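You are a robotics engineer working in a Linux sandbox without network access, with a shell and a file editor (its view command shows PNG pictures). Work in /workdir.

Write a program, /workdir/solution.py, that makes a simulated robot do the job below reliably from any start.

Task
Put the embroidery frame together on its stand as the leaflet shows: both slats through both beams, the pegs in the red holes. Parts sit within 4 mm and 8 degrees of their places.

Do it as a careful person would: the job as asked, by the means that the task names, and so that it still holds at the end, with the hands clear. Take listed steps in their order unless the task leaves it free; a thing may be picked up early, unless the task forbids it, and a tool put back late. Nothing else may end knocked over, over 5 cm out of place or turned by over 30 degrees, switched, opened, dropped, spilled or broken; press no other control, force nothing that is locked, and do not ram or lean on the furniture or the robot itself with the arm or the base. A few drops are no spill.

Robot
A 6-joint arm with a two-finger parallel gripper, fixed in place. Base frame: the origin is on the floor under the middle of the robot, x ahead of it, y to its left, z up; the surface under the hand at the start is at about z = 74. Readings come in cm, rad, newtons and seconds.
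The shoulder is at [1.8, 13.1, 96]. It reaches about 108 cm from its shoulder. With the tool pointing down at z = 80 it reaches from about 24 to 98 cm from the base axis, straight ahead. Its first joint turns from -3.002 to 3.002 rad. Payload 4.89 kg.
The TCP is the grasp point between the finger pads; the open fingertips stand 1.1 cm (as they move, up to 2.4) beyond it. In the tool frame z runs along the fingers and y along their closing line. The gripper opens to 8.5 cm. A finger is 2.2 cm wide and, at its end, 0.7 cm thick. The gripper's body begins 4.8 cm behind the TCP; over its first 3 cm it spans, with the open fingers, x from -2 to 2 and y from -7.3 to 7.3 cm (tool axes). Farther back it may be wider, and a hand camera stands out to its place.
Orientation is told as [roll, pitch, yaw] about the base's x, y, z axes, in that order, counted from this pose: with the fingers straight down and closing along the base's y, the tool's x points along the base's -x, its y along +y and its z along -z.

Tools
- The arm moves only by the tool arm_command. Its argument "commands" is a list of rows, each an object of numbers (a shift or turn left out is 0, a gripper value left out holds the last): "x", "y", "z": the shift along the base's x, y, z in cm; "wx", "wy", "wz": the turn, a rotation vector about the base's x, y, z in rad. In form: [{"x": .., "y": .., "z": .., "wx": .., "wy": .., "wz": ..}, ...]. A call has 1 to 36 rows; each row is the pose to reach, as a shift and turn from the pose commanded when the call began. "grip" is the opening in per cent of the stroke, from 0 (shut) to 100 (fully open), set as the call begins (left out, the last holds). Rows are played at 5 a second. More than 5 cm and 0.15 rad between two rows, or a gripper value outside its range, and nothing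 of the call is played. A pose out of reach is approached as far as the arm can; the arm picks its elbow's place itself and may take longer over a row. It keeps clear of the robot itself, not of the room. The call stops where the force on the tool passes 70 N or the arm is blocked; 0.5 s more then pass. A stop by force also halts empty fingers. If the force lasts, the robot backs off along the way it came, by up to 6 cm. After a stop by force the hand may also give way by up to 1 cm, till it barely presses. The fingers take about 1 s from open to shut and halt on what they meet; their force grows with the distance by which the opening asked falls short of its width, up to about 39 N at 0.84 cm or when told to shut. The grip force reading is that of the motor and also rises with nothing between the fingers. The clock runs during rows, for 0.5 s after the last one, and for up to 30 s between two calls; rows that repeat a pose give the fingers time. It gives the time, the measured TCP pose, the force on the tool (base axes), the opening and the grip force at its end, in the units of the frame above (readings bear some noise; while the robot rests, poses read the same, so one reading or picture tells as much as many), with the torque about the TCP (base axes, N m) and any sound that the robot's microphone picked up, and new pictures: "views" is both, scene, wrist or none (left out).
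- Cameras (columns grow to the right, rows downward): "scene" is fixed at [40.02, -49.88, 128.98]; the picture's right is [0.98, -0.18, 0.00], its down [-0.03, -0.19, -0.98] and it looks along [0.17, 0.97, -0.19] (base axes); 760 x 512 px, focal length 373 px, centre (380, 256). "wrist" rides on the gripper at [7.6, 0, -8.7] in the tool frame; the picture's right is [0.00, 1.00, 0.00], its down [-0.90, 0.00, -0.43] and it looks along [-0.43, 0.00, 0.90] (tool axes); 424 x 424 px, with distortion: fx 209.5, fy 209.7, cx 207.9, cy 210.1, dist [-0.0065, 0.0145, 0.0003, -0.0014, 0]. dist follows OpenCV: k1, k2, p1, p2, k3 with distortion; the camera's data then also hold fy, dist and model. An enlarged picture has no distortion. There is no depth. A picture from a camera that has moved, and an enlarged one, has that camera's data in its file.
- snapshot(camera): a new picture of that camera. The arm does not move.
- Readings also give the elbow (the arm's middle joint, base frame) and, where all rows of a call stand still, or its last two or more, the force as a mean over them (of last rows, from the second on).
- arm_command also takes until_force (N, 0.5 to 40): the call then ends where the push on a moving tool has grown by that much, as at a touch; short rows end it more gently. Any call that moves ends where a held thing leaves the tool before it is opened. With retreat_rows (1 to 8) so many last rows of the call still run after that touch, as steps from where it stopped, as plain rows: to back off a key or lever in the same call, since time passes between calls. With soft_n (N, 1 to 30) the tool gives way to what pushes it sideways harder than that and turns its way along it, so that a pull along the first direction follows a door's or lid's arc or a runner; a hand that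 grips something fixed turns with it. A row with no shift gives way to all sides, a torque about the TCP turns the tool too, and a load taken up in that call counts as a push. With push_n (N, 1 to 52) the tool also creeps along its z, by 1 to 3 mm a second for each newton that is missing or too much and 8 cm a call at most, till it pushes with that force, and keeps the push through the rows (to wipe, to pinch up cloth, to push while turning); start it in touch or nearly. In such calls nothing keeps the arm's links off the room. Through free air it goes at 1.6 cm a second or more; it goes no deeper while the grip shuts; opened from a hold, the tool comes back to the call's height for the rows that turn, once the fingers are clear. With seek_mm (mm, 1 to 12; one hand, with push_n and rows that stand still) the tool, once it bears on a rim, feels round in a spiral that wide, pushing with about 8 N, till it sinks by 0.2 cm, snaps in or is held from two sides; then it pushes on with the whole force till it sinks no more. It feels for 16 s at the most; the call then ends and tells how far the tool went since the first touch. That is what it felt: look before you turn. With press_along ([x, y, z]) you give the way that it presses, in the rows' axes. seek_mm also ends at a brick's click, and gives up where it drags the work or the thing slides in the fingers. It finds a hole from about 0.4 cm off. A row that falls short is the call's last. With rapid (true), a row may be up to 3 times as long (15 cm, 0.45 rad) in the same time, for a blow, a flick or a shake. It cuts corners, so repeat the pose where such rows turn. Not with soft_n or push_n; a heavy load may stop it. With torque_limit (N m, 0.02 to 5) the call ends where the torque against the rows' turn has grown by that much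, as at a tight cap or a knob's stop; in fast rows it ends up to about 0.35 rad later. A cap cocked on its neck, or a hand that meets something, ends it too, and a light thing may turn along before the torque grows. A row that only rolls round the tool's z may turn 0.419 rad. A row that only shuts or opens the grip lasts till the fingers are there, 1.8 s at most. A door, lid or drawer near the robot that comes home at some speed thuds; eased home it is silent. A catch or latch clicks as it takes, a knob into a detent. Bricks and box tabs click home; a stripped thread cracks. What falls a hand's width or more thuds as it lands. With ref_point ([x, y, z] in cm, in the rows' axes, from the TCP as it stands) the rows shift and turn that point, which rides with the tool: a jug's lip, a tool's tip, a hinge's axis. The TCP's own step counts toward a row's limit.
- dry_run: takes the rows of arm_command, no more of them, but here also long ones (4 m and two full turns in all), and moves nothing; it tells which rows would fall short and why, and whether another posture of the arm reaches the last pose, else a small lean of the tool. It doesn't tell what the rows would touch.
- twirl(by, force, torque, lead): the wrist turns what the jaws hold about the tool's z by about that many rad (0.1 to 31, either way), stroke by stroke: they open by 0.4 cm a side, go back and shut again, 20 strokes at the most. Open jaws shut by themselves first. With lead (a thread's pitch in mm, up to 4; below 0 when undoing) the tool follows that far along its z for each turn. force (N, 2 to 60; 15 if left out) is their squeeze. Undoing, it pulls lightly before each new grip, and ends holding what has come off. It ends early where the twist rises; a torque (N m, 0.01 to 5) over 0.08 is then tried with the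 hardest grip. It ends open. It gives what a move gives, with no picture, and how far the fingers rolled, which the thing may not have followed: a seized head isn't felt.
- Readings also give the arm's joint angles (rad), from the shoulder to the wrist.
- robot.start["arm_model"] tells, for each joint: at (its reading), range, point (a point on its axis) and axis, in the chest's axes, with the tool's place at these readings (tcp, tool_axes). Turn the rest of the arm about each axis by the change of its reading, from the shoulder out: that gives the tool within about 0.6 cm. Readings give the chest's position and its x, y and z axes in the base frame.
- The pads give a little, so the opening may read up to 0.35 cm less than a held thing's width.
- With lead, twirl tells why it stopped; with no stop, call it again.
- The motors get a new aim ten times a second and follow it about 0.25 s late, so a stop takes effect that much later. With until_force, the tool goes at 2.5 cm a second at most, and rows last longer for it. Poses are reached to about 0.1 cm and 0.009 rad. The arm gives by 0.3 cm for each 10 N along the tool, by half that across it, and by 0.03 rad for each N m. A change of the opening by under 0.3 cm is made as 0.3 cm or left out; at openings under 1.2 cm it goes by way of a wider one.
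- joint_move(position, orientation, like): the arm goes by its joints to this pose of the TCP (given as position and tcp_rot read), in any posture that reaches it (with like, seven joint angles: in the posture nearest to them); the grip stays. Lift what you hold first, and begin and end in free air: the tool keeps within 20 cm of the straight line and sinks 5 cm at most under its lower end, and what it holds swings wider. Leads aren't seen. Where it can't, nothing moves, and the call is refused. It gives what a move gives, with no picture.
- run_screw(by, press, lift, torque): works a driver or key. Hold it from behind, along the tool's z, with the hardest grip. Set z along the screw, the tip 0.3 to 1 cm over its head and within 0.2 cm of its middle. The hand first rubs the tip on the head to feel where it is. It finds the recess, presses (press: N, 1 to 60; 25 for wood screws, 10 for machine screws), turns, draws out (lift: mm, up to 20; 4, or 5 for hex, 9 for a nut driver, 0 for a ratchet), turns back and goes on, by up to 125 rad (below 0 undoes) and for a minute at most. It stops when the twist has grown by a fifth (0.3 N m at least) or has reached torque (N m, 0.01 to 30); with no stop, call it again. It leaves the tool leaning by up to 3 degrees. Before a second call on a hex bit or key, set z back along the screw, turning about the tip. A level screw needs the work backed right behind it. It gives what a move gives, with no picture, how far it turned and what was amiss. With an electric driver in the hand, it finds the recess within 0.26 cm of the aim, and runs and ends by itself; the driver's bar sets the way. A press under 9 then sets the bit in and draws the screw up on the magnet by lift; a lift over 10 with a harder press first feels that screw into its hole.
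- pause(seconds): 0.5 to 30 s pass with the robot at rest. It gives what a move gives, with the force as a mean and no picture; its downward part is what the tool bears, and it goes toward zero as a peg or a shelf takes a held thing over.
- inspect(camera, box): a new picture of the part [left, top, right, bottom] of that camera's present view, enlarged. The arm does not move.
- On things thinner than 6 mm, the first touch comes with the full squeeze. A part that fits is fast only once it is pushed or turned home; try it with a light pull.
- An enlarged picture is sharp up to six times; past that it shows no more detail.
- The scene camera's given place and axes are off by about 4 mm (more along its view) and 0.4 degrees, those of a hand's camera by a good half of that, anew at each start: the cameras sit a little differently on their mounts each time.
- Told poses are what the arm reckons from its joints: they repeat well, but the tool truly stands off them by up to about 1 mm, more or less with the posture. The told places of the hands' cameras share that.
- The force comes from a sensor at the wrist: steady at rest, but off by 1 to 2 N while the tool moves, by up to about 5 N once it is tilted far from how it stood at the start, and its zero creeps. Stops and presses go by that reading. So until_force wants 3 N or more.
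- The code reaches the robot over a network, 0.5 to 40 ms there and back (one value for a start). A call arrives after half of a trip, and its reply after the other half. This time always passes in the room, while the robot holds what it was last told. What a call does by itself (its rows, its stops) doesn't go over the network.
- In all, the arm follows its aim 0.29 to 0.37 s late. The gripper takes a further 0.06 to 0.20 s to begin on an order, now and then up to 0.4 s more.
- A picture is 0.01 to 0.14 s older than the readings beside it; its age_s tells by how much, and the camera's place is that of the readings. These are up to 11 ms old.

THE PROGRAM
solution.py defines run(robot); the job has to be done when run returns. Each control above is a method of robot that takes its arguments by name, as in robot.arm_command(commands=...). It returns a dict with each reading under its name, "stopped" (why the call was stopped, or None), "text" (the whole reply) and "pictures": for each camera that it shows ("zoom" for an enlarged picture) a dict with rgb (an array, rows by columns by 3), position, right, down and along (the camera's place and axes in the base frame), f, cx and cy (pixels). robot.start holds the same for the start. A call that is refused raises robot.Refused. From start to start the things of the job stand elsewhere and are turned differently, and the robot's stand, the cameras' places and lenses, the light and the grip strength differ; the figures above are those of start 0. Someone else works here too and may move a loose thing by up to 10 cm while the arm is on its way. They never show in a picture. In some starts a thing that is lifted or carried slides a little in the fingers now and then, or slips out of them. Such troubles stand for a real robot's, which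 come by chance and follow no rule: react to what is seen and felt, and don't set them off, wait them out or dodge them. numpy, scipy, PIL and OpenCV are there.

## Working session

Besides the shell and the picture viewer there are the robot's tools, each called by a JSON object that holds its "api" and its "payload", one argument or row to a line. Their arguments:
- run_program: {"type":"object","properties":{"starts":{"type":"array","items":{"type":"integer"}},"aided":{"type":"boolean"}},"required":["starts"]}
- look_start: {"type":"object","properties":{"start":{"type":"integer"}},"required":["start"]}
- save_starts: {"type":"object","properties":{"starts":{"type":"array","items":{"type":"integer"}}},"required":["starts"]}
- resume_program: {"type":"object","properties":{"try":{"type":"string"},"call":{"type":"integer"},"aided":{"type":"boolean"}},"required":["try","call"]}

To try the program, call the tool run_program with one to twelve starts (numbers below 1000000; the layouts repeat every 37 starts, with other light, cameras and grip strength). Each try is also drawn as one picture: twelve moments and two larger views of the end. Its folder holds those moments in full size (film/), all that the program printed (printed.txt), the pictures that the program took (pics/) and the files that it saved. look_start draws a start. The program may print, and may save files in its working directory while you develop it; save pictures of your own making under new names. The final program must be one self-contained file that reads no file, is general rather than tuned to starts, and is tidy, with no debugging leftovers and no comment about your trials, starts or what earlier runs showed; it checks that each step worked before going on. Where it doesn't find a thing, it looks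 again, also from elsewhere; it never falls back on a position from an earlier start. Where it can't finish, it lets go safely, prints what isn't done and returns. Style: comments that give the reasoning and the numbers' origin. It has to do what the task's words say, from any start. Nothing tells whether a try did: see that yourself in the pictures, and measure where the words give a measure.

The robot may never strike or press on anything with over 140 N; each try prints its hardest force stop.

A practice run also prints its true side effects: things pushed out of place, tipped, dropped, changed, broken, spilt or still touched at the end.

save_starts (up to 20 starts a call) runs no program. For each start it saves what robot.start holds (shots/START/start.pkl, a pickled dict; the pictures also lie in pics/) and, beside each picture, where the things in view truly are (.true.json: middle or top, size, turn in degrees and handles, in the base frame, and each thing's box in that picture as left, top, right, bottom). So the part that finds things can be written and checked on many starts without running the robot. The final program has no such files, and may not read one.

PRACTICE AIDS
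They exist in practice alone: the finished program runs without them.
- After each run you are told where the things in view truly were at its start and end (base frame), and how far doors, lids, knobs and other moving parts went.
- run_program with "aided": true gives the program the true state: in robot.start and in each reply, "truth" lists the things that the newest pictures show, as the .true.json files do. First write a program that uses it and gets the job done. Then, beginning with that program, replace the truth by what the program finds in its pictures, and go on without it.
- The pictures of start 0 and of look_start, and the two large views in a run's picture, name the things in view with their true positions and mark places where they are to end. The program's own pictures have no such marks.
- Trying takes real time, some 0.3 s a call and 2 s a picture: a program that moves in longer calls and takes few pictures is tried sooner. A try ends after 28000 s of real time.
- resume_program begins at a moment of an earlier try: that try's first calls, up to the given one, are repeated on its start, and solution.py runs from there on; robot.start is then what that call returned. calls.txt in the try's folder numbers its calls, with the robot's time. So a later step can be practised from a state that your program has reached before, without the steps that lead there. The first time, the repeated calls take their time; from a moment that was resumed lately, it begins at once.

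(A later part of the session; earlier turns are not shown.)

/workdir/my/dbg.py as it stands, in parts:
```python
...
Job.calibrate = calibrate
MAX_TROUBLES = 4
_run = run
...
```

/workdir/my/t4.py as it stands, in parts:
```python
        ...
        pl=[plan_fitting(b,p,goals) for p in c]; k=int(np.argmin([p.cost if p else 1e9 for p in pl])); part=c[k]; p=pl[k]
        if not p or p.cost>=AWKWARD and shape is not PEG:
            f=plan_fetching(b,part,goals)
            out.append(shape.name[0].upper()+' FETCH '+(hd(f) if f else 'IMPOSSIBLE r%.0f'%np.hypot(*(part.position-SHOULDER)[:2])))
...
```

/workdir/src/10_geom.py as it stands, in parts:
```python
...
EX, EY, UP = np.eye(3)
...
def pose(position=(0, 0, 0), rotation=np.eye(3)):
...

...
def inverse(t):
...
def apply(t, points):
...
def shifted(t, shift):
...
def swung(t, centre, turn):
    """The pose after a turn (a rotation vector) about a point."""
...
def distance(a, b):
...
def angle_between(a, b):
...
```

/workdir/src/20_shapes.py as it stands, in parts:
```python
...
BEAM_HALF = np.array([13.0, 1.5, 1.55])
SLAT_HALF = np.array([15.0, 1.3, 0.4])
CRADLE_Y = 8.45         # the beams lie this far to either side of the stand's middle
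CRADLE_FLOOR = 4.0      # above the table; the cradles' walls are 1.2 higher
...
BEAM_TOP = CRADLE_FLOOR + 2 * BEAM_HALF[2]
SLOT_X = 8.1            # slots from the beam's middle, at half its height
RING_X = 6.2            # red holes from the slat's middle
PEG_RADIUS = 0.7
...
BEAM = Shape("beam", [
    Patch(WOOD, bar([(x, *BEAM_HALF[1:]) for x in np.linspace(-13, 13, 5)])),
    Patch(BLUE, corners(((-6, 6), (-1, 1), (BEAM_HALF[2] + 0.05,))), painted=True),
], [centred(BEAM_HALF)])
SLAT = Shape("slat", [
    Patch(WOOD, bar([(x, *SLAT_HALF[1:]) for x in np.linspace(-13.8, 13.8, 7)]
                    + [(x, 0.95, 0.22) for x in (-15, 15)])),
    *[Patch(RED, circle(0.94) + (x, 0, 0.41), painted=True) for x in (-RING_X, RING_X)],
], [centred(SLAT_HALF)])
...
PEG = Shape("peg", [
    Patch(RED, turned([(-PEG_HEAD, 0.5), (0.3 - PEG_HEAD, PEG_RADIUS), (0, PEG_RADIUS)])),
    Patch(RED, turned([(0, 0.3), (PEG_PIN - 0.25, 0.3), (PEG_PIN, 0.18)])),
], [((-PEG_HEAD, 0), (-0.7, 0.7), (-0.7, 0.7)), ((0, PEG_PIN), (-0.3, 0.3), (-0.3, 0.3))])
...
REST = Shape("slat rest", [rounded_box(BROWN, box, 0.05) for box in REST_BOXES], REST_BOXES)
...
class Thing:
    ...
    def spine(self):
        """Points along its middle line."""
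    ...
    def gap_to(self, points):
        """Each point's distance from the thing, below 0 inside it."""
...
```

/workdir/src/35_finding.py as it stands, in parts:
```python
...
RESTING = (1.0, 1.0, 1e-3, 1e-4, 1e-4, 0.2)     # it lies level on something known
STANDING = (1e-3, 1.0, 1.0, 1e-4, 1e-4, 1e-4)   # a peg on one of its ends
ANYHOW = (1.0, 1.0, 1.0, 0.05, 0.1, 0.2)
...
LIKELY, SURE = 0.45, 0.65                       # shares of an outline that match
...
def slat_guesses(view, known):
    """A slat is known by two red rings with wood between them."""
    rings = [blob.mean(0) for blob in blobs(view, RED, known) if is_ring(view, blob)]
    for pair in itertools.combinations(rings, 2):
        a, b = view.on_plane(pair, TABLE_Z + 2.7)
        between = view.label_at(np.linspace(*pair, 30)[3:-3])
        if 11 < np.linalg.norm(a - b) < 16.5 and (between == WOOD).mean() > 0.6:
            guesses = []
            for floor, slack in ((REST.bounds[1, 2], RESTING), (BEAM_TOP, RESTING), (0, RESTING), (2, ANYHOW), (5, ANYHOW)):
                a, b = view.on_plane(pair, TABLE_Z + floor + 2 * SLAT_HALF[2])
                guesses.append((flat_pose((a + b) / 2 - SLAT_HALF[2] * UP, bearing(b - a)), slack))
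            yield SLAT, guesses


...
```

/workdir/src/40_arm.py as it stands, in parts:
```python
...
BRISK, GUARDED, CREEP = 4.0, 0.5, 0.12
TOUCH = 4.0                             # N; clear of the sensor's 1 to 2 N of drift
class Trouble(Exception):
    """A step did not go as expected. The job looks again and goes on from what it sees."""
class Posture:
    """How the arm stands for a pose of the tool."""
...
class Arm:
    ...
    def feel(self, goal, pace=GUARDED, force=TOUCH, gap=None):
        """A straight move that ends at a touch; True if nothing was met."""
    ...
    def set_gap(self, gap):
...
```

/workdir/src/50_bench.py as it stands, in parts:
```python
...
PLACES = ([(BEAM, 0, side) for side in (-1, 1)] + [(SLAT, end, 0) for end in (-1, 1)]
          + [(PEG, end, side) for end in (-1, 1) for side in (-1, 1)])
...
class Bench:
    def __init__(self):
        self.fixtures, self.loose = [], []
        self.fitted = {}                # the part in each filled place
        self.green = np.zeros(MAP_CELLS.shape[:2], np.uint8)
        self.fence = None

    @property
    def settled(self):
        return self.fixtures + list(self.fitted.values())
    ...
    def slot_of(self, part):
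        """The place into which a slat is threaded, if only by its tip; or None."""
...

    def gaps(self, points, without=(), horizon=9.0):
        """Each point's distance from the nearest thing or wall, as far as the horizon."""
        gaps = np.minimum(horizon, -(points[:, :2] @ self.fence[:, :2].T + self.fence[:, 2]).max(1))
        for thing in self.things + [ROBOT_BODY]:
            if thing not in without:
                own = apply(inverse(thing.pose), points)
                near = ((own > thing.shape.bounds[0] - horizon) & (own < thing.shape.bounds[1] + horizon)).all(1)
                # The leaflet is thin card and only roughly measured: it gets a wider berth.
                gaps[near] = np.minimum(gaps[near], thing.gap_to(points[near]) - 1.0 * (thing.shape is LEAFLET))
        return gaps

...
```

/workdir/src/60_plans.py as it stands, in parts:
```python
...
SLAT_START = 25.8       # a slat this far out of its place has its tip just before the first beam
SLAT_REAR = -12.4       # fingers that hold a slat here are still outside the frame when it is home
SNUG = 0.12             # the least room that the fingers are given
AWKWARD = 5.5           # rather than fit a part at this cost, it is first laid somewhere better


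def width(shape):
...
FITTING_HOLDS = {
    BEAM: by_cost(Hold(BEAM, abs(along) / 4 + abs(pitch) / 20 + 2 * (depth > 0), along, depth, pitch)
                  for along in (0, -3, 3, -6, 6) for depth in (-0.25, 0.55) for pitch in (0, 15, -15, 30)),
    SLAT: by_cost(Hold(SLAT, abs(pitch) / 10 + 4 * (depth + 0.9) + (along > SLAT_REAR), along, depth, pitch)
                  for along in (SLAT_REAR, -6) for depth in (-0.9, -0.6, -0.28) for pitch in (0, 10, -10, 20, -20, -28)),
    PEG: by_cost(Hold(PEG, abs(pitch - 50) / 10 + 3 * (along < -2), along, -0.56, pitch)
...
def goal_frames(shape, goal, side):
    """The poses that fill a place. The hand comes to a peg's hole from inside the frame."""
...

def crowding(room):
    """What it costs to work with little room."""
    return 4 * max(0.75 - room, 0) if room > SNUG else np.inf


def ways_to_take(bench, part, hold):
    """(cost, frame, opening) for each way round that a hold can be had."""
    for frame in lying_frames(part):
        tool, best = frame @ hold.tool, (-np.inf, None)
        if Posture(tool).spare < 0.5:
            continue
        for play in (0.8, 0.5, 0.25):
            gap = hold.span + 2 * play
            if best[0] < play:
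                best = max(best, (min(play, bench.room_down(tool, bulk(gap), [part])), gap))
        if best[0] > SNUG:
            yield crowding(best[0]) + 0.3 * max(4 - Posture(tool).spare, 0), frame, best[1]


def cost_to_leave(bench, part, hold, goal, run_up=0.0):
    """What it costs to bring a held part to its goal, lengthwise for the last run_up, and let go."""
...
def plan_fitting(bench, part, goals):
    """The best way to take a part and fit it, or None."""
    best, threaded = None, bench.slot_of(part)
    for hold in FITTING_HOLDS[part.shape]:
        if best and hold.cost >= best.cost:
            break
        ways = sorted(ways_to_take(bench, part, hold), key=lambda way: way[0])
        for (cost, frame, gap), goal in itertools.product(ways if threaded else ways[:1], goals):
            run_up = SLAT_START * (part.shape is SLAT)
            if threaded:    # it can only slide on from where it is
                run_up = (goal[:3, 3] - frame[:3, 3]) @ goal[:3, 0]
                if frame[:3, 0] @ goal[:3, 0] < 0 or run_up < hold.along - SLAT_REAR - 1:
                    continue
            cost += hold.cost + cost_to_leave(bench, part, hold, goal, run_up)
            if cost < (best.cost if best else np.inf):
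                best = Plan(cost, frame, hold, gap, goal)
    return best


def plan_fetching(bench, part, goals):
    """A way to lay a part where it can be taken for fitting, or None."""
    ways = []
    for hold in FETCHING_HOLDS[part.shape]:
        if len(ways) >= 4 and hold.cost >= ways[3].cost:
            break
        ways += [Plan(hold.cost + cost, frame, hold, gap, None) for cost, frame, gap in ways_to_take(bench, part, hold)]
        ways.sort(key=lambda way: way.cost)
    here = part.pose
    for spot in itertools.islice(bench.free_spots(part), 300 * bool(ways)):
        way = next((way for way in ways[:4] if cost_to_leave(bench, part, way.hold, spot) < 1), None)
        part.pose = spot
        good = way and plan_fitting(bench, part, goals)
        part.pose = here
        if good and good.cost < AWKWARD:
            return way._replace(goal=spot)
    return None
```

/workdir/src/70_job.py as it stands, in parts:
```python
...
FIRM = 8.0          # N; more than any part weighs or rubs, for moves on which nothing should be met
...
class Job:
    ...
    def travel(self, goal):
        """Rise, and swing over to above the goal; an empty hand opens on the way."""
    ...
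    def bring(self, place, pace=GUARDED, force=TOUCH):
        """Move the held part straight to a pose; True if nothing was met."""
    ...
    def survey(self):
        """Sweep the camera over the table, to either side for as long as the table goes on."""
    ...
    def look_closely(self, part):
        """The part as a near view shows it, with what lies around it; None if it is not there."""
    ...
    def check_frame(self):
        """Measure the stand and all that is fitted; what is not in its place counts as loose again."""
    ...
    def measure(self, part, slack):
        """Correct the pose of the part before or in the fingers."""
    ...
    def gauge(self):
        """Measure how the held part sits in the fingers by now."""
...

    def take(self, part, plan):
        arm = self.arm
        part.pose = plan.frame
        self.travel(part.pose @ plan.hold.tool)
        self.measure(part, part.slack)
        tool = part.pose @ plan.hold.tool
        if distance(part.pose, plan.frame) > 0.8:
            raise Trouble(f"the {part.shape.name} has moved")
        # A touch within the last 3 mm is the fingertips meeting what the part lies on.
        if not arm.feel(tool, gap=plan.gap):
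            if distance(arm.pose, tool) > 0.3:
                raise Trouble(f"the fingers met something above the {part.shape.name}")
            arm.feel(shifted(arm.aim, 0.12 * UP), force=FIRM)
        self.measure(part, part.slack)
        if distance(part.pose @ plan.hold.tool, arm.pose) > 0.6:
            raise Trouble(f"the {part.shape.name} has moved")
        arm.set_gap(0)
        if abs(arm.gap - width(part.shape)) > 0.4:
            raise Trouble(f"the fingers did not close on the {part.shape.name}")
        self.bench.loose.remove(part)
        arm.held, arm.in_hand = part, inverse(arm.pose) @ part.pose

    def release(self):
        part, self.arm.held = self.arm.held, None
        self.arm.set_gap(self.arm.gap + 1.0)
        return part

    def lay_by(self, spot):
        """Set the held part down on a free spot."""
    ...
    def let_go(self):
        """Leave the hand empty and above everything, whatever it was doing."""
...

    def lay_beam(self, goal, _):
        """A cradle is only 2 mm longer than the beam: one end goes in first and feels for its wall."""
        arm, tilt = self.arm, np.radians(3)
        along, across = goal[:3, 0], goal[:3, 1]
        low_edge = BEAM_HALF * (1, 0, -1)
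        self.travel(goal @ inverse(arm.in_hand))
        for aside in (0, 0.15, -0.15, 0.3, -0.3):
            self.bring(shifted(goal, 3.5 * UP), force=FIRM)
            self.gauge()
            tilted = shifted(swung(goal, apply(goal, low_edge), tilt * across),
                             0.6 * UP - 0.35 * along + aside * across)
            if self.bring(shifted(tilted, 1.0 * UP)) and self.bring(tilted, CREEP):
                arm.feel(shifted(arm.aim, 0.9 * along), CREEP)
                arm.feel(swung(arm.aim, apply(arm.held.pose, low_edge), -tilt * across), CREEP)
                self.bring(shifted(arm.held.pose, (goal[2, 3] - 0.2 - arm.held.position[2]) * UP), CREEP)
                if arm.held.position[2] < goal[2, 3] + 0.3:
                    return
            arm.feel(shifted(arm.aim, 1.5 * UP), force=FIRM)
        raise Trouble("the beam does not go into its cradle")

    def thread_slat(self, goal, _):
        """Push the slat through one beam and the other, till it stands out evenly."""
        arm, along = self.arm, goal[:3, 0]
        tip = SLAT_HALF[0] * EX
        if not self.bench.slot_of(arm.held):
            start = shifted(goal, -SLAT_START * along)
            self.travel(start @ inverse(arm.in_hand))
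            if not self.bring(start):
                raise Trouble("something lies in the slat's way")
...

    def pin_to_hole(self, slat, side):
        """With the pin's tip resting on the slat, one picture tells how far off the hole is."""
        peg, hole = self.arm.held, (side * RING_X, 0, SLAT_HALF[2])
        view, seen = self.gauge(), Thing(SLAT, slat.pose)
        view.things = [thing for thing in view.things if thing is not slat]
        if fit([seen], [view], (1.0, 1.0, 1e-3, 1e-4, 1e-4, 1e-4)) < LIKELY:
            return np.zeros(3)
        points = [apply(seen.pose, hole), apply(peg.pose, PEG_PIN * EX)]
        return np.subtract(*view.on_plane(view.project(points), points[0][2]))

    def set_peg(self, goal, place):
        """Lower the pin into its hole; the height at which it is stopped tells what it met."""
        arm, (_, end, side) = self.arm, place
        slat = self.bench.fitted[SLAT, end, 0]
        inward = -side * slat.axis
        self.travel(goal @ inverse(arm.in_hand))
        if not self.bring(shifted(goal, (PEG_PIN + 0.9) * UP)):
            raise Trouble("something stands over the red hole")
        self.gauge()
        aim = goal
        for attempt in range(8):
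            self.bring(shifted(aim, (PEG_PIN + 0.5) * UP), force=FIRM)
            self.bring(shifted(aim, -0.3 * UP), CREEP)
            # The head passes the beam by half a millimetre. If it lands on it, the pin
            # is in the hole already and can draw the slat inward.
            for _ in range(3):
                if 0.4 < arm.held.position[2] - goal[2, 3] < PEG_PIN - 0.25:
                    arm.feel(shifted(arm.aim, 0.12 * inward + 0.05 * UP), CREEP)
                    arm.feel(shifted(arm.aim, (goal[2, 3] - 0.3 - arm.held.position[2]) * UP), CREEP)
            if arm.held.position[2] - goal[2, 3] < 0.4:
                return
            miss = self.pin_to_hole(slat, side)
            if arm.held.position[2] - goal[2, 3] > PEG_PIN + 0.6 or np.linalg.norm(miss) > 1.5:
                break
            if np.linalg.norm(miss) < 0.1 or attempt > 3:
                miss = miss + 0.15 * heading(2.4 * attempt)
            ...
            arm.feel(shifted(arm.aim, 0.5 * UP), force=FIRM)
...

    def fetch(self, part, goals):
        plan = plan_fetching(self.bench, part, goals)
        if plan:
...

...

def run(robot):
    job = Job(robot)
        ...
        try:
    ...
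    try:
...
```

```bash
cd /workdir && python - <<'E'
p='src/60_plans.py'; s=open(p).read()
s=s.replace("""AWKWARD = 5.5           # rather than fit a part at this cost, it is first laid somewhere better
""","""DETOUR = 4.4            # what it costs to lay a part by and take it anew
""")
s=s.replace("""        if best[0] > SNUG:
            yield crowding(best[0]) + 0.3 * max(4 - Posture(tool).spare, 0), frame, best[1]
""","""        if best[0] > SNUG:
            failures = sum(distance(tool, other) < 1.5 and angle_between(tool, other) < 0.2 for other in bench.misses)
            yield crowding(best[0]) + 0.3 * max(4 - Posture(tool).spare, 0) + 2 * failures, frame, best[1]
""")
s=s.replace('''def plan_fetching(bench, part, goals):
    """A way to lay a part where it can be taken for fitting, or None."""
''','''def least_cost(bench, part, goals):
    """What fitting would cost if the part lay as handily as can be."""
    least = np.inf
    for hold, goal in itertools.product(FITTING_HOLDS[part.shape], goals):
        if hold.cost < least:
            least = min(least, hold.cost + cost_to_leave(bench, part, hold, goal, SLAT_START * (part.shape is SLAT)))
    return least


def plan_fetching(bench, part, goals=(), limit=np.inf):
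    """A way to lay a part by, where fitting it then costs less than the limit; or None."""
''')
s=s.replace("""        part.pose = spot
        good = way and plan_fitting(bench, part, goals)
        part.pose = here
        if good and good.cost < AWKWARD:
            return way._replace(goal=spot)
""","""        part.pose = spot
        handy = way and (not goals or cost_of(plan_fitting(bench, part, goals)) < limit)
        part.pose = here
        if handy:
            return way._replace(goal=spot)
""")
s=s.replace('''def crowding(room):''','''def cost_of(plan):
    return plan.cost if plan else np.inf


def crowding(room):''')
s=s.replace("""        if best and hold.cost >= best.cost:
            break
        ways = sorted""","""        if hold.cost >= cost_of(best):
            break
        ways = sorted""")
s=s.replace("            if cost < (best.cost if best else np.inf):","            if cost < cost_of(best):")
open(p,'w').write(s)

p='src/50_bench.py'; s=open(p).read()
s=s.replace("""        self.fence = None

""","""        self.fence = None
        self.misses = []                # poses of the tool at which taking something failed

""",1)
s=s.replace('''    def gaps(self, points''','''    def burden(self, part):
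        """A loose part that lies on this one, or None."""
        for other in self.loose:
            if other is not part and (part.gap_to(other.spine() - (other.shape.bounds[1, 2] + 0.4) * UP) < 0).any() \\
                    and (part.gap_to(other.spine()) > 0).all():
                return other
        return None

    def gaps(self, points''')
open(p,'w').write(s)

p='src/35_finding.py'; s=open(p).read()
s=s.replace("""            for floor, slack in ((REST.bounds[1, 2], RESTING), (BEAM_TOP, RESTING), (0, RESTING), (2, ANYHOW), (5, ANYHOW)):
""","""            for floor, slack in ((REST.bounds[1, 2], RESTING), (BEAM_TOP, RESTING), (0, RESTING),
                                 (SLOT_FLOOR, RESTING), (2, ANYHOW), (5, ANYHOW)):
""")
open(p,'w').write(s)
p='src/20_shapes.py'; s=open(p).read()
s=s.replace("""RING_X = 6.2 ""","""SLOT_FLOOR = CRADLE_FLOOR + BEAM_HALF[2] - SLAT_HALF[2]
RING_X = 6.2 """)
open(p,'w').write(s)

p='src/70_job.py'; s=open(p).read()
a=s.index("    def take(self"); b=s.index("    def release(self")
s=s[:a]+'''    def close_on(self, part):
        arm = self.arm
        arm.set_gap(0)
        if abs(arm.gap - width(part.shape)) > 0.4:
            raise Trouble(f"the fingers did not close on the {part.shape.name}")
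        arm.held, arm.in_hand = part, inverse(arm.pose) @ part.pose

    def take(self, part, plan):
        arm = self.arm
        part.pose = plan.frame
        self.travel(part.pose @ plan.hold.tool)
        self.measure(part, part.slack)
        tool = part.pose @ plan.hold.tool
        if distance(part.pose, plan.frame) > 0.8:
            raise Trouble(f"the {part.shape.name} has moved")
        self.bench.misses.append(tool)      # till it has worked
        # A touch within the last 3 mm is the fingertips meeting what the part lies on.
        if not arm.feel(tool, gap=plan.gap):
            if distance(arm.pose, tool) > 0.3:
                raise Trouble(f"the fingers met something above the {part.shape.name}")
            arm.feel(shifted(arm.aim, 0.12 * UP), force=FIRM)
        self.measure(part, part.slack)
        if distance(part.pose @ plan.hold.tool, arm.pose) > 0.6:
            raise Trouble(f"the {part.shape.name} has moved")
        self.close_on(part)
        self.bench.misses.pop()
        self.bench.loose.remove(part)

'''+s[b:]
s=s.replace('''    def lay_beam(self, goal, _):''','''    def lay_beam(self, plan, _):''').replace('''        arm, tilt = self.arm, np.radians(3)
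''','''        arm, goal, tilt = self.arm, plan.goal, np.radians(3)
''')
a=s.index("    def thread_slat(self"); b=s.index("    def pin_to_hole(self")
s=s[:a]+'''    def enter_slot(self, before):
        """Push the slat's tip into the slot that lies just ahead of this pose."""
        arm, along, tip = self.arm, before[:3, 0], SLAT_HALF[0] * EX
        pivot = apply(before, tip - 2 * CRADLE_Y * EX)      # where the other beam may hold it
        # If it is blocked, the tip is tried a little higher, lower, and to either side.
        for up, aside in ((0, 0), (0.3, 0), (-0.3, 0), (0, 0.35), (0, -0.35), (0.6, 0), (-0.6, 0)):
            aim = swung(before, pivot, (aside * UP - up * before[:3, 1]) / (2 * CRADLE_Y))
            self.bring(aim, force=FIRM)
            # The arm's angles are good to 0.005 rad, which is over 1 mm at the tip.
            trim = apply(aim, tip) - apply(arm.held.pose, tip)
            if np.linalg.norm(trim) < 0.4:
                aim = shifted(aim, trim)
                self.bring(aim, force=FIRM)
            went_on = self.bring(shifted(aim, 2.5 * along), 2 * CREEP, 1.5 * TOUCH)
            self.gauge()
            if went_on and self.bench.slot_of(arm.held):
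                return
            arm.feel(shifted(arm.aim, ((before[:3, 3] - arm.held.position) @ along - 0.1) * along), force=FIRM)
        raise Trouble("the slat does not go into its slot")

    def thread_slat(self, plan, _):
        """Push the slat through one beam and the other, till it stands out evenly."""
        arm, goal, along = self.arm, plan.goal, plan.goal[:3, 0]

        def still_out():
            return (goal[:3, 3] - arm.held.position) @ along

        if not self.bench.slot_of(arm.held):
            start = shifted(goal, -SLAT_START * along)
            self.travel(start @ inverse(arm.in_hand))
            self.gauge()
            if not self.bring(start):
                raise Trouble("something lies in the slat's way")
            self.gauge()
        for mouth in (SLAT_START, SLAT_START - 2 * CRADLE_Y):
            if still_out() > mouth - 2.5:
                self.enter_slot(shifted(goal, -mouth * along))
        if plan.hold.along > SLAT_REAR:     # both beams bear it by now
            slat = self.release()
            if not arm.feel(shifted(arm.aim, (SLAT_REAR - plan.hold.along) * along)):
                raise Trouble("the fingers caught on the slat")
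            self.close_on(slat)
        if not self.bring(goal, force=FIRM):
            raise Trouble("the slat sticks in the beams")
        self.gauge()
        self.bring(shifted(arm.held.pose, still_out() * along), CREEP, FIRM)

'''+s[b:]
s=s.replace("    def set_peg(self, goal, place):","    def set_peg(self, plan, place):").replace("        arm, (_, end, side) = self.arm, place\n","        arm, goal, (_, end, side) = self.arm, plan.goal, place\n")
a=s.index("    def fetch(self"); b=s.index("def run(robot)")
s=s[:a]+'''    def fetch(self, part, goals=(), limit=np.inf):
        """Lay a part by, if there is a way to; tells whether there was."""
        plan = plan_fetching(self.bench, part, goals, limit)
        if plan:
            self.take(part, plan)
            self.lay_by(plan.goal)
        return plan is not None

    def advance(self, place):
        """Fit the handiest part into a place, or do what has to come before that."""
        bench, (shape, _, side) = self.bench, place
        goals = goal_frames(shape, bench.goal(place), side)

        def effort(part):
            return (bench.slot_of(part) != place, part.share < SURE, bench.burden(part) is not None,
                    cost_of(plan_fitting(bench, part, goals)))

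        for part in sorted((part for part in bench.loose if part.shape is shape), key=effort):
            part = self.look_closely(part)
            if part is None or bench.slot_of(part) not in (None, place):
                continue
            if bench.burden(part) and self.fetch(bench.burden(part)):
                return
            plan, limit = plan_fitting(bench, part, goals), least_cost(bench, part, goals) + DETOUR
            if cost_of(plan) > limit and not bench.slot_of(part) and self.fetch(part, goals, limit - 1):
                return
            if plan:
                self.take(part, plan)
                {BEAM: self.lay_beam, SLAT: self.thread_slat, PEG: self.set_peg}[shape](plan, place)
                bench.fitted[place] = self.release()
                part.slack = STANDING if shape is PEG else RESTING
                self.check_frame()
                return
        raise Trouble(f"no {shape.name} is to be had")

    def carry_on(self):
        """Take up the job from what is seen now."""
        self.let_go()
        self.survey()
        self.check_frame()
        for place in PLACES:
            for _ in range(5):
                if place not in self.bench.fitted:
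                    self.advance(place)
            if place not in self.bench.fitted:
                raise Trouble(f"no {place[0].name} could be brought to hand")


'''+s[b:]
open(p,'w').write(s)
E
cd my && python - <<'E'
s=open('t4.py').read()
s=s.replace("if not p or p.cost>=AWKWARD and shape is not PEG:","lim=least_cost(b,part,goals)+DETOUR\n        if cost_of(p)>lim:").replace("plan_fetching(b,part,goals)","plan_fetching(b,part,goals,lim-1)")
open('t4.py','w').write(s)
E
python t4.py 0 2 7 16 27 29 34 36; cd .. && sed -i 's/^MAX_TROUBLES = 4/MAX_TROUBLES = 6/' my/dbg.py && my/mk.sh
```

```text
0 8s b0.0 | b0.8 | s1.4 | s1.4 | P FETCH c0.0 a-2 z[ 0.  0. -1.] g3.0 | P FETCH c2.5 a-2 z[ 0.  0. -1.] g4.2 | P FETCH c1.4 a-2 z[-0.3  0.  -0.9] g3.0 | P FETCH c2.0 a-2 z[ 0.   0.1 -1. ] g3.0
2 11s b2.3 | b0.0 | s1.4 | s[c3.6 a-12 z[-0.3  0.  -0.9] g4.2] | p1.1 | p1.1 | P FETCH c1.2 a-2 z[-0.3  0.  -0.9] g3.0 | P FETCH c0.0 a-2 z[ 0.  0. -1.] g3.0
7 14s b0.0 | b0.8 | S FETCH c2.6 a0 z[ 0.   0.2 -1. ] g4.2 | S FETCH c5.5 a12 z[ 0.   0.5 -0.9] g4.2 | p1.1 | P FETCH c0.0 a-2 z[ 0.  0. -1.] g3.0 | P FETCH c2.3 a-0 z[ 0.   0.1 -1. ] g3.0 | P FETCH c3.5 a-2 z[ 0.3  0.1 -0.9] g4.2
16 7s b0.0 | b0.0 | s1.4 | s[c3.2 a-12 z[ 0.2  0.  -1. ] g4.2] | p1.6 | P FETCH c4.7 a-0 z[-0.3  0.1 -0.9] g1.9 | none | none
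27 12s b0.0 | b0.0 | s[c4.9 a-12 z[-0.5  0.  -0.9] g4.2] | S FETCH c5.2 a-12 z[ 0.   0.3 -0.9] g4.2 | p1.1 | p1.1 | p1.5 | P FETCH c0.0 a-2 z[ 0.  0. -1.] g3.0
29 10s b0.0 | b1.1 | s1.4 | s[c5.8 a-6 z[-0.5  0.  -0.9] g4.2] | p1.1 | P FETCH c0.0 a-2 z[ 0.  0. -1.] g3.0 | P FETCH c1.5 a-2 z[-0.3  0.  -0.9] g3.0 | P FETCH c7.5 a-2 z[-0.3 -0.4 -0.9] g4.2
34 7s b0.0 | b0.0 | s1.4 | s[c2.5 a-12 z[-0.2  0.  -1. ] g4.2] | p1.1 | p[c2.8 a-2 z[ 0.7  0.  -0.7] g3.0] | P FETCH c0.0 a-2 z[ 0.  0. -1.] g3.0 | P FETCH c1.6 a-2 z[-0.6  0.  -0.8] g3.0
36 9s b0.0 | b0.0 | s1.4 | s1.4 | p2.0 | p[c4.5 a-2 z[ 0.7  0.  -0.7] g3.0] | P FETCH c0.1 a-2 z[ 0.  0. -1.] g3.0 | P FETCH c6.4 a-2 z[-0.3 -0.2 -0.9] g1.9
1671 solution.py
```

{"api": "run_program", "payload": {
  "starts": [7,27,29,2,16,34,12,36,20,22,13,3]
}}

```text
start 7: the program ran to its end; ended at 610 s after 258 calls; force stops 0; side effects: none; picture: runs/019_start7/film.png
truly, at the start (base frame, cm): frame stand middle [67.6, 51.9, 76.6], turned -42.0 degrees; frame beam middle [50.6, 63.4, 75.6], turned -45.0 degrees; frame beam middle [54.0, 78.0, 75.6], turned -41.0 degrees; frame slat middle [91.2, 34.3, 76.3], turned -70.0 degrees; frame slat middle [98.7, 37.1, 76.3], turned -70.0 degrees; frame peg middle [37.4, 61.7, 74.7], turned -127.0 degrees; frame peg middle [26.3, 68.5, 74.7], turned -122.0 degrees; frame peg middle [62.4, 72.9, 74.7], turned -172.0 degrees; frame peg middle [50.5, 56.7, 74.7], turned 149.0 degrees
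truly, at the end (base frame, cm): frame stand middle [67.6, 51.9, 76.6], turned -42.0 degrees; frame beam middle [74.1, 46.3, 79.7], turned 139.0 degrees; frame beam middle [61.4, 57.5, 80.3], turned -41.0 degrees; frame slat middle [73.0, 57.9, 79.8], turned -41.0 degrees; frame slat middle [62.5, 45.8, 80.2], turned 139.0 degrees; frame peg middle [67.2, 41.8, 81.0], turned 35.0 degrees; frame peg middle [58.0, 49.9, 81.6], turned -126.0 degrees; frame peg middle [77.7, 53.9, 80.8], turned 64.0 degrees; frame peg middle [68.3, 62.0, 80.9], turned -138.0 degrees; frame leaflet middle [90.4, 73.3, 87.3], turned -46.0 degrees; slat rest middle [95.0, 35.7, 74.9], turned -70.0 degrees; peg block middle [38.6, 76.8, 75.0], turned -45.0 degrees
#46 Looking again, for the beam slipped out of the fingers.
#258 The frame is put together.

start 27: the program ran to its end; ended at 838 s after 336 calls; force stops 0; side effects: none; picture: runs/019_start27/film.png
truly, at the start (base frame, cm): frame stand middle [64.7, 55.0, 76.6], turned -46.0 degrees; frame beam middle [46.5, 63.1, 75.6], turned -60.0 degrees; frame beam middle [38.0, 72.2, 75.6], turned -43.0 degrees; frame slat middle [89.3, 37.4, 76.3], turned -62.0 degrees; frame slat middle [96.3, 41.2, 76.3], turned -62.0 degrees; frame peg middle [49.6, 87.4, 74.7], turned -82.0 degrees; frame peg middle [26.8, 89.2, 74.7], turned 47.0 degrees; frame peg middle [19.3, 79.1, 74.7], turned 13.0 degrees; frame peg middle [28.8, 79.3, 74.7], turned -179.0 degrees
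truly, at the end (base frame, cm): frame stand middle [64.7, 55.0, 76.6], turned -46.0 degrees; frame beam middle [70.7, 49.0, 79.6], turned -46.0 degrees; frame beam middle [58.8, 61.0, 79.6], turned -46.0 degrees; frame slat middle [59.0, 49.4, 79.5], turned 135.0 degrees; frame slat middle [70.4, 60.7, 79.5], turned 135.0 degrees; frame peg middle [66.1, 65.1, 80.6], turned 43.0 degrees; frame peg middle [63.4, 45.1, 80.6], turned 45.0 degrees; frame peg middle [74.8, 56.3, 80.6], turned -174.0 degrees; frame peg middle [54.7, 53.9, 80.6], turned -49.0 degrees; frame leaflet middle [92.8, 76.5, 87.3], turned -41.0 degrees; peg block middle [36.3, 80.1, 75.0], turned -48.0 degrees; slat rest middle [92.8, 39.3, 74.9], turned -62.0 degrees
#163 Looking again, for the peg slipped out of the fingers.
#182 Looking again, for the peg slipped out of the fingers.
#216 Looking again, for the peg slipped out of the fingers.
#336 The frame is put together.

start 29: the program ran to its end; ended at 649 s after 270 calls; force stops 0; side effects: none; picture: runs/019_start29/film.png
truly, at the start (base frame, cm): frame stand middle [67.4, 53.4, 76.6], turned -47.0 degrees; frame beam middle [58.9, 79.9, 75.6], turned 135.0 degrees; frame beam middle [30.7, 68.8, 75.6], turned 54.0 degrees; frame slat middle [80.5, 21.7, 76.3], turned -46.0 degrees; frame slat middle [86.2, 27.3, 76.3], turned -46.0 degrees; frame peg middle [50.9, 80.4, 74.7], turned -131.0 degrees; frame peg middle [35.7, 85.2, 74.7], turned 25.0 degrees; frame peg middle [49.9, 90.7, 74.7], turned 71.0 degrees; frame peg middle [52.9, 64.2, 74.7], turned -156.0 degrees
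truly, at the end (base frame, cm): frame stand middle [67.5, 53.4, 76.6], turned -47.0 degrees; frame beam middle [61.7, 59.5, 79.6], turned 133.0 degrees; frame beam middle [73.4, 47.2, 79.6], turned -47.0 degrees; frame slat middle [73.4, 58.9, 79.5], turned -46.0 degrees; frame slat middle [61.7, 48.0, 79.5], turned 134.0 degrees; frame peg middle [57.5, 52.4, 80.6], turned -34.0 degrees; frame peg middle [66.0, 43.5, 80.6], turned 43.0 degrees; frame peg middle [69.1, 63.4, 80.6], turned -139.0 degrees; frame peg middle [77.7, 54.4, 80.6], turned 93.0 degrees; slat rest middle [83.3, 24.5, 74.9], turned -46.0 degrees; peg block middle [42.5, 78.6, 75.0], turned -43.0 degrees
#68 Looking again, for the slat slipped out of the fingers.
#208 Looking again, for the peg slipped out of the fingers.
#270 The frame is put together.

start 2: the program ran to its end; ended at 418 s after 196 calls; force stops 0; side effects: none; picture: runs/019_start2/film.png
truly, at the start (base frame, cm): frame stand middle [58.0, 59.1, 76.6], turned -39.0 degrees; frame beam middle [44.6, 69.5, 75.6], turned -45.0 degrees; frame beam middle [37.7, 69.3, 75.6], turned -46.0 degrees; frame slat middle [75.6, 26.2, 76.3], turned -29.0 degrees; frame slat middle [79.5, 33.2, 76.3], turned -29.0 degrees; frame peg middle [25.6, 66.6, 74.7], turned 100.0 degrees; frame peg middle [29.4, 92.4, 74.7], turned -174.0 degrees; frame peg middle [23.4, 85.5, 74.7], turned 20.0 degrees; frame peg middle [32.8, 72.5, 74.7], turned 41.0 degrees
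truly, at the end (base frame, cm): frame stand middle [58.0, 59.1, 76.6], turned -39.0 degrees; frame beam middle [64.5, 53.7, 79.6], turned 141.0 degrees; frame beam middle [51.4, 64.4, 79.6], turned -39.0 degrees; frame slat middle [76.2, 23.4, 76.4], turned -59.0 degrees; frame slat middle [52.9, 52.8, 79.5], turned 141.0 degrees; frame peg middle [25.6, 66.6, 74.7], turned 100.0 degrees; frame peg middle [29.4, 92.4, 74.7], turned -174.0 degrees; frame peg middle [23.4, 85.5, 74.7], turned 20.0 degrees; frame peg middle [32.8, 72.5, 74.7], turned 41.0 degrees; slat rest middle [77.5, 29.7, 74.9], turned -29.0 degrees
#27 Looking again, for the fingers met something above the beam.
#90 Looking again, for the slat slipped out of the fingers.
#136 Looking again, for no slat is to be had.
#156 Looking again, for no slat is to be had.
#176 Looking again, for no slat is to be had.
#196 Looking again, for no slat is to be had.
#196 Not done; still to be fitted: slat, peg, peg, peg, peg.

start 16: the program ran to its end; ended at 494 s after 206 calls; force stops 0; side effects: none; picture: runs/019_start16/film.png
truly, at the start (base frame, cm): frame stand middle [63.2, 48.0, 76.6], turned -45.0 degrees; frame beam middle [53.3, 68.0, 75.6], turned -48.0 degrees; frame beam middle [49.0, 75.4, 75.6], turned -34.0 degrees; frame slat middle [89.7, 28.0, 76.3], turned -46.0 degrees; frame slat middle [95.5, 33.5, 76.3], turned -46.0 degrees; frame peg middle [44.2, 50.7, 74.7], turned 151.0 degrees; frame peg middle [25.4, 73.5, 74.7], turned 103.0 degrees
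truly, at the end (base frame, cm): frame stand middle [63.2, 48.0, 76.6], turned -45.0 degrees; frame beam middle [69.3, 42.0, 79.6], turned 135.0 degrees; frame beam middle [57.2, 53.9, 79.6], turned -45.0 degrees; frame slat middle [57.6, 42.3, 79.5], turned 136.0 degrees; frame slat middle [68.9, 53.7, 79.5], turned -45.0 degrees; frame peg middle [64.4, 58.0, 80.6], turned -156.0 degrees; frame peg middle [53.2, 46.6, 80.6], turned -134.0 degrees; frame peg middle [62.1, 37.9, 80.6], turned 46.0 degrees; frame peg middle [73.2, 49.3, 80.6], turned 45.0 degrees; slat rest middle [92.6, 30.8, 74.9], turned -46.0 degrees
#206 The frame is put together.

start 34: the program ran to its end; ended at 663 s after 287 calls; force stops 0; side effects: none; picture: runs/019_start34/film.png
truly, at the start (base frame, cm): frame stand middle [57.0, 56.7, 76.6], turned -45.0 degrees; frame beam middle [43.2, 66.3, 75.6], turned 136.0 degrees; frame beam middle [42.0, 77.8, 75.6], turned -56.0 degrees; frame slat middle [76.5, 30.0, 76.3], turned -64.0 degrees; frame slat middle [83.7, 33.6, 76.3], turned -64.0 degrees; frame peg middle [20.9, 75.4, 74.7], turned -133.0 degrees; frame peg middle [19.5, 84.3, 74.7], turned -7.0 degrees; frame peg middle [40.9, 94.3, 74.7], turned -175.0 degrees; frame peg middle [28.2, 64.5, 74.7], turned -124.0 degrees
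truly, at the end (base frame, cm): frame stand middle [56.9, 56.8, 76.6], turned -45.0 degrees; frame beam middle [62.9, 50.8, 79.6], turned -45.0 degrees; frame beam middle [50.8, 62.7, 79.6], turned 135.0 degrees; frame slat middle [51.3, 50.9, 79.5], turned 135.0 degrees; frame slat middle [62.5, 62.4, 79.5], turned 135.0 degrees; frame peg middle [46.8, 55.2, 80.6], turned -149.0 degrees; frame peg middle [66.9, 58.0, 80.6], turned 44.0 degrees; frame peg middle [58.1, 66.7, 80.6], turned -176.0 degrees; frame peg middle [55.7, 46.6, 80.6], turned 41.0 degrees; frame leaflet middle [85.7, 82.4, 87.3], turned -41.0 degrees; peg block middle [31.5, 83.9, 75.0], turned -45.0 degrees
#45 Looking again, for the fingers met something above the beam.
#57 Looking again, for no beam is to be had.
#67 Looking again, for no beam is to be had.
#133 Looking again, for a slat does not sit in its place.
#287 The frame is put together.

start 12: the program crashed; ended at 668 s after 264 calls; force stops 0; side effects: none; picture: runs/019_start12/film.png
truly, at the start (base frame, cm): frame stand middle [64.3, 50.3, 76.6], turned -44.0 degrees; frame beam middle [54.6, 68.6, 75.6], turned -48.0 degrees; frame beam middle [31.0, 84.7, 75.6], turned -45.0 degrees; frame slat middle [82.7, 17.8, 76.3], turned -33.0 degrees; frame slat middle [87.0, 24.5, 76.3], turned -33.0 degrees; frame peg middle [49.4, 56.3, 74.7], turned -56.0 degrees; frame peg middle [42.5, 66.5, 74.7], turned -136.0 degrees; frame peg middle [55.9, 80.9, 74.7], turned 121.0 degrees; frame peg middle [40.7, 54.1, 74.7], turned -30.0 degrees; peg block middle [38.6, 76.8, 75.0], turned -45.0 degrees
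truly, at the end (base frame, cm): frame stand middle [64.3, 50.3, 76.6], turned -44.0 degrees; frame beam middle [58.6, 55.9, 80.3], turned -46.0 degrees; frame beam middle [70.4, 44.3, 79.7], turned -44.0 degrees; frame slat middle [58.8, 44.5, 79.8], turned 135.0 degrees; frame slat middle [69.9, 55.9, 80.2], turned -45.0 degrees; frame peg middle [50.9, 70.4, 74.7], turned -67.0 degrees; frame peg middle [63.2, 40.1, 80.8], turned 60.0 degrees; frame peg middle [74.3, 51.5, 80.9], turned 61.0 degrees; frame peg middle [54.4, 48.8, 81.0], turned -177.0 degrees; frame leaflet middle [94.7, 72.5, 87.3], turned -37.0 degrees
#199 Looking again, for the fingers did not close on the peg.
#201 Looking again, for the hand caught on something on its way up.
#237 Looking again, for something stands over the red hole.
#256 Looking again, for a beam does not sit in its place.
Traceback (most recent call last):
  File "solution.py", line 1670, in run
    try: _run(_Robot(robot))
         ~~~~^^^^^^^^^^^^^^^
  File "solution.py", line 1591, in run
    job.carry_on()
    ~~~~~~~~~~~~^^
  File "solution.py", line 1578, in carry_on
    self.check_frame()
    ~~~~~~~~~~~~~~~~^^
  File "solution.py", line 1339, in check_frame
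    part, goal = bench.fitted[place], bench.goal(place)
                                      ~~~~~~~~~~^^^^^^^
  File "solution.py", line 957, in goal
    a, b = (apply(self.fitted[BEAM, 0, k].pose, end * SLOT_X * EX) for k in (-1, 1))
    ^^^^
  File "solution.py", line 957, in <genexpr>
    a, b = (apply(self.fitted[BEAM, 0, k].pose, end * SLOT_X * EX) for k in (-1, 1))
                  ~~~~~~~~~~~^^^^^^^^^^^^
KeyError: (<<run_path>.Shape object at 0x7f3307f78d70>, 0, 1)

start 36: the program ran to its end; ended at 712 s after 311 calls; force stops 0; side effects: none; picture: runs/019_start36/film.png
truly, at the start (base frame, cm): frame stand middle [44.4, 42.2, 76.6], turned -45.0 degrees; frame beam middle [35.7, 57.5, 75.6], turned 130.0 degrees; frame beam middle [40.5, 79.8, 75.6], turned -46.0 degrees; frame slat middle [68.2, 25.6, 76.3], turned -53.0 degrees; frame slat middle [74.6, 30.4, 76.3], turned -53.0 degrees; frame peg middle [25.7, 88.7, 74.7], turned -33.0 degrees; frame peg middle [6.5, 68.7, 74.7], turned 167.0 degrees; frame peg middle [24.5, 44.5, 74.7], turned -4.0 degrees; frame peg middle [20.5, 62.1, 74.7], turned -12.0 degrees
truly, at the end (base frame, cm): frame stand middle [44.4, 42.2, 76.6], turned -45.0 degrees; frame beam middle [38.4, 48.1, 79.6], turned 135.0 degrees; frame beam middle [50.5, 36.2, 79.6], turned 134.0 degrees; frame slat middle [38.7, 36.5, 79.5], turned 135.0 degrees; frame slat middle [50.0, 47.9, 79.5], turned -45.0 degrees; frame peg middle [34.3, 40.8, 80.6], turned -148.0 degrees; frame peg middle [43.1, 32.2, 80.6], turned 47.0 degrees; frame peg middle [45.6, 52.2, 80.6], turned 57.0 degrees; frame peg middle [54.3, 43.5, 80.6], turned 18.0 degrees; frame leaflet middle [70.4, 70.8, 87.3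], turned -30.0 degrees; slat rest middle [71.4, 28.0, 74.9], turned -53.0 degrees
#204 Looking again, for the peg slipped out of the fingers.
#273 Looking again, for the peg does not go into its hole.
#311 The frame is put together.

start 20: the program ran to its end; ended at 652 s after 247 calls; force stops 0; side effects: none; picture: runs/019_start20/film.png
truly, at the start (base frame, cm): frame stand middle [53.3, 54.1, 76.6], turned 134.0 degrees; frame beam middle [35.3, 65.7, 75.6], turned 131.0 degrees; frame beam middle [32.0, 73.5, 75.6], turned -44.0 degrees; frame slat middle [72.6, 25.6, 76.3], turned -44.0 degrees; frame slat middle [78.2, 31.4, 76.3], turned -44.0 degrees; frame peg middle [42.8, 86.3, 74.7], turned -128.0 degrees; frame peg middle [18.8, 70.9, 74.7], turned -26.0 degrees; frame peg middle [52.6, 77.4, 74.7], turned -128.0 degrees; frame peg middle [39.1, 89.1, 74.7], turned -22.0 degrees
truly, at the end (base frame, cm): frame stand middle [53.3, 54.1, 76.6], turned 134.0 degrees; frame beam middle [59.1, 47.9, 79.6], turned -46.0 degrees; frame beam middle [47.3, 60.2, 79.6], turned 134.0 degrees; frame slat middle [47.3, 48.6, 79.5], turned -46.0 degrees; frame slat middle [59.0, 59.6, 79.5], turned 134.0 degrees; frame peg middle [54.7, 64.1, 80.6], turned -122.0 degrees; frame peg middle [43.1, 53.0, 80.6], turned 167.0 degrees; frame peg middle [51.6, 44.1, 80.6], turned 21.0 degrees; frame peg middle [63.2, 55.1, 80.6], turned 70.0 degrees; frame leaflet middle [72.6, 83.5, 87.3], turned -62.0 degrees; peg block middle [28.0, 80.3, 75.0], turned -45.0 degrees
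#247 The frame is put together.

start 22: the program ran to its end; ended at 547 s after 220 calls; force stops 0; side effects: none; picture: runs/019_start22/film.png
truly, at the start (base frame, cm): frame stand middle [50.6, 48.1, 76.6], turned -44.0 degrees; frame beam middle [16.1, 85.9, 75.6], turned 147.0 degrees; frame beam middle [28.9, 63.0, 75.6], turned 122.0 degrees; frame slat middle [70.3, 27.7, 76.3], turned -53.0 degrees; frame slat middle [76.7, 32.5, 76.3], turned -53.0 degrees; frame peg middle [39.1, 76.8, 74.7], turned 4.0 degrees; frame peg middle [16.7, 65.0, 74.7], turned 80.0 degrees; frame peg middle [45.3, 70.4, 74.7], turned -52.0 degrees; frame peg middle [42.4, 64.1, 74.7], turned -160.0 degrees; peg block middle [24.5, 76.8, 75.0], turned -45.0 degrees
truly, at the end (base frame, cm): frame stand middle [50.6, 48.1, 76.6], turned -44.0 degrees; frame beam middle [56.7, 42.3, 79.6], turned 136.0 degrees; frame beam middle [44.5, 54.0, 79.6], turned -44.0 degrees; frame slat middle [45.1, 42.3, 79.5], turned 136.0 degrees; frame slat middle [56.1, 53.9, 79.5], turned -44.0 degrees; frame peg middle [49.6, 38.1, 80.6], turned 61.0 degrees; frame peg middle [40.6, 46.6, 80.6], turned -133.0 degrees; frame peg middle [51.6, 58.1, 80.6], turned -159.0 degrees; frame peg middle [60.5, 49.6, 80.6], turned 46.0 degrees; frame leaflet middle [68.7, 72.0, 87.3], turned -35.0 degrees; slat rest middle [73.5, 30.1, 74.9], turned -53.0 degrees
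#189 Looking again, for the peg is not where it was.
#220 The frame is put together.

start 13: the program ran to its end; ended at 573 s after 227 calls; force stops 0; side effects: none; picture: runs/019_start13/film.png
truly, at the start (base frame, cm): frame stand middle [61.7, 46.8, 76.6], turned -45.0 degrees; frame beam middle [42.4, 56.5, 75.6], turned -46.0 degrees; frame beam middle [45.0, 73.6, 75.6], turned 135.0 degrees; frame slat middle [79.1, 15.9, 76.3], turned -42.0 degrees; frame slat middle [84.4, 21.8, 76.3], turned -42.0 degrees; frame peg middle [34.1, 57.4, 74.7], turned -143.0 degrees; frame peg middle [52.6, 59.1, 74.7], turned 103.0 degrees; frame peg middle [47.8, 87.2, 74.7], turned -98.0 degrees; slat rest middle [81.7, 18.8, 74.9], turned -42.0 degrees
truly, at the end (base frame, cm): frame stand middle [61.7, 46.8, 76.6], turned -45.0 degrees; frame beam middle [67.7, 40.8, 79.6], turned 135.0 degrees; frame beam middle [55.6, 52.8, 79.6], turned 135.0 degrees; frame slat middle [67.4, 52.4, 79.5], turned -45.0 degrees; frame slat middle [56.0, 41.1, 79.5], turned 135.0 degrees; frame peg middle [51.5, 45.4, 80.6], turned -162.0 degrees; frame peg middle [60.4, 36.8, 80.6], turned 45.0 degrees; frame peg middle [71.8, 48.1, 80.6], turned 23.0 degrees; frame peg middle [63.0, 56.8, 80.6], turned -171.0 degrees; frame leaflet middle [87.6, 68.8, 87.3], turned -44.0 degrees; slat rest middle [81.7, 18.8, 74.9], turned -42.0 degrees
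#192 Looking again, for the arm was stopped on its way.
#227 The frame is put together.

start 3: the program ran to its end; ended at 671 s after 279 calls; force stops 0; side effects: none; picture: runs/019_start3/film.png
truly, at the start (base frame, cm): frame stand middle [57.5, 33.1, 76.6], turned -46.0 degrees; frame beam middle [38.8, 48.4, 75.6], turned -47.0 degrees; frame beam middle [36.7, 56.6, 75.6], turned -38.0 degrees; frame slat middle [70.3, 5.6, 76.3], turned -59.0 degrees; frame slat middle [77.1, 9.7, 76.3], turned -59.0 degrees; frame peg middle [66.8, 66.0, 74.7], turned 144.0 degrees; frame peg middle [56.3, 59.5, 74.7], turned -122.0 degrees; frame peg middle [25.5, 66.2, 74.7], turned 124.0 degrees; frame peg middle [43.3, 43.1, 74.7], turned -50.0 degrees; slat rest middle [73.7, 7.6, 74.9], turned -59.0 degrees
truly, at the end (base frame, cm): frame stand middle [57.5, 33.1, 76.6], turned -46.0 degrees; frame beam middle [63.5, 27.1, 79.6], turned 134.0 degrees; frame beam middle [51.6, 39.3, 79.6], turned 135.0 degrees; frame slat middle [63.3, 38.8, 79.5], turned -45.0 degrees; frame slat middle [51.8, 27.6, 79.5], turned -45.0 degrees; frame peg middle [58.9, 43.2, 80.6], turned -132.0 degrees; frame peg middle [56.1, 23.2, 80.6], turned 46.0 degrees; frame peg middle [47.4, 32.0, 80.6], turned -150.0 degrees; frame peg middle [67.6, 34.4, 80.6], turned 61.0 degrees; slat rest middle [73.7, 7.6, 74.9], turned -59.0 degrees; frame leaflet middle [92.9, 54.0, 87.3], turned -40.0 degrees
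#50 Looking again, for the beam slipped out of the fingers.
#72 Looking again, for the beam slipped out of the fingers.
#94 Looking again, for the beam slipped out of the fingers.
#279 The frame is put together.
```

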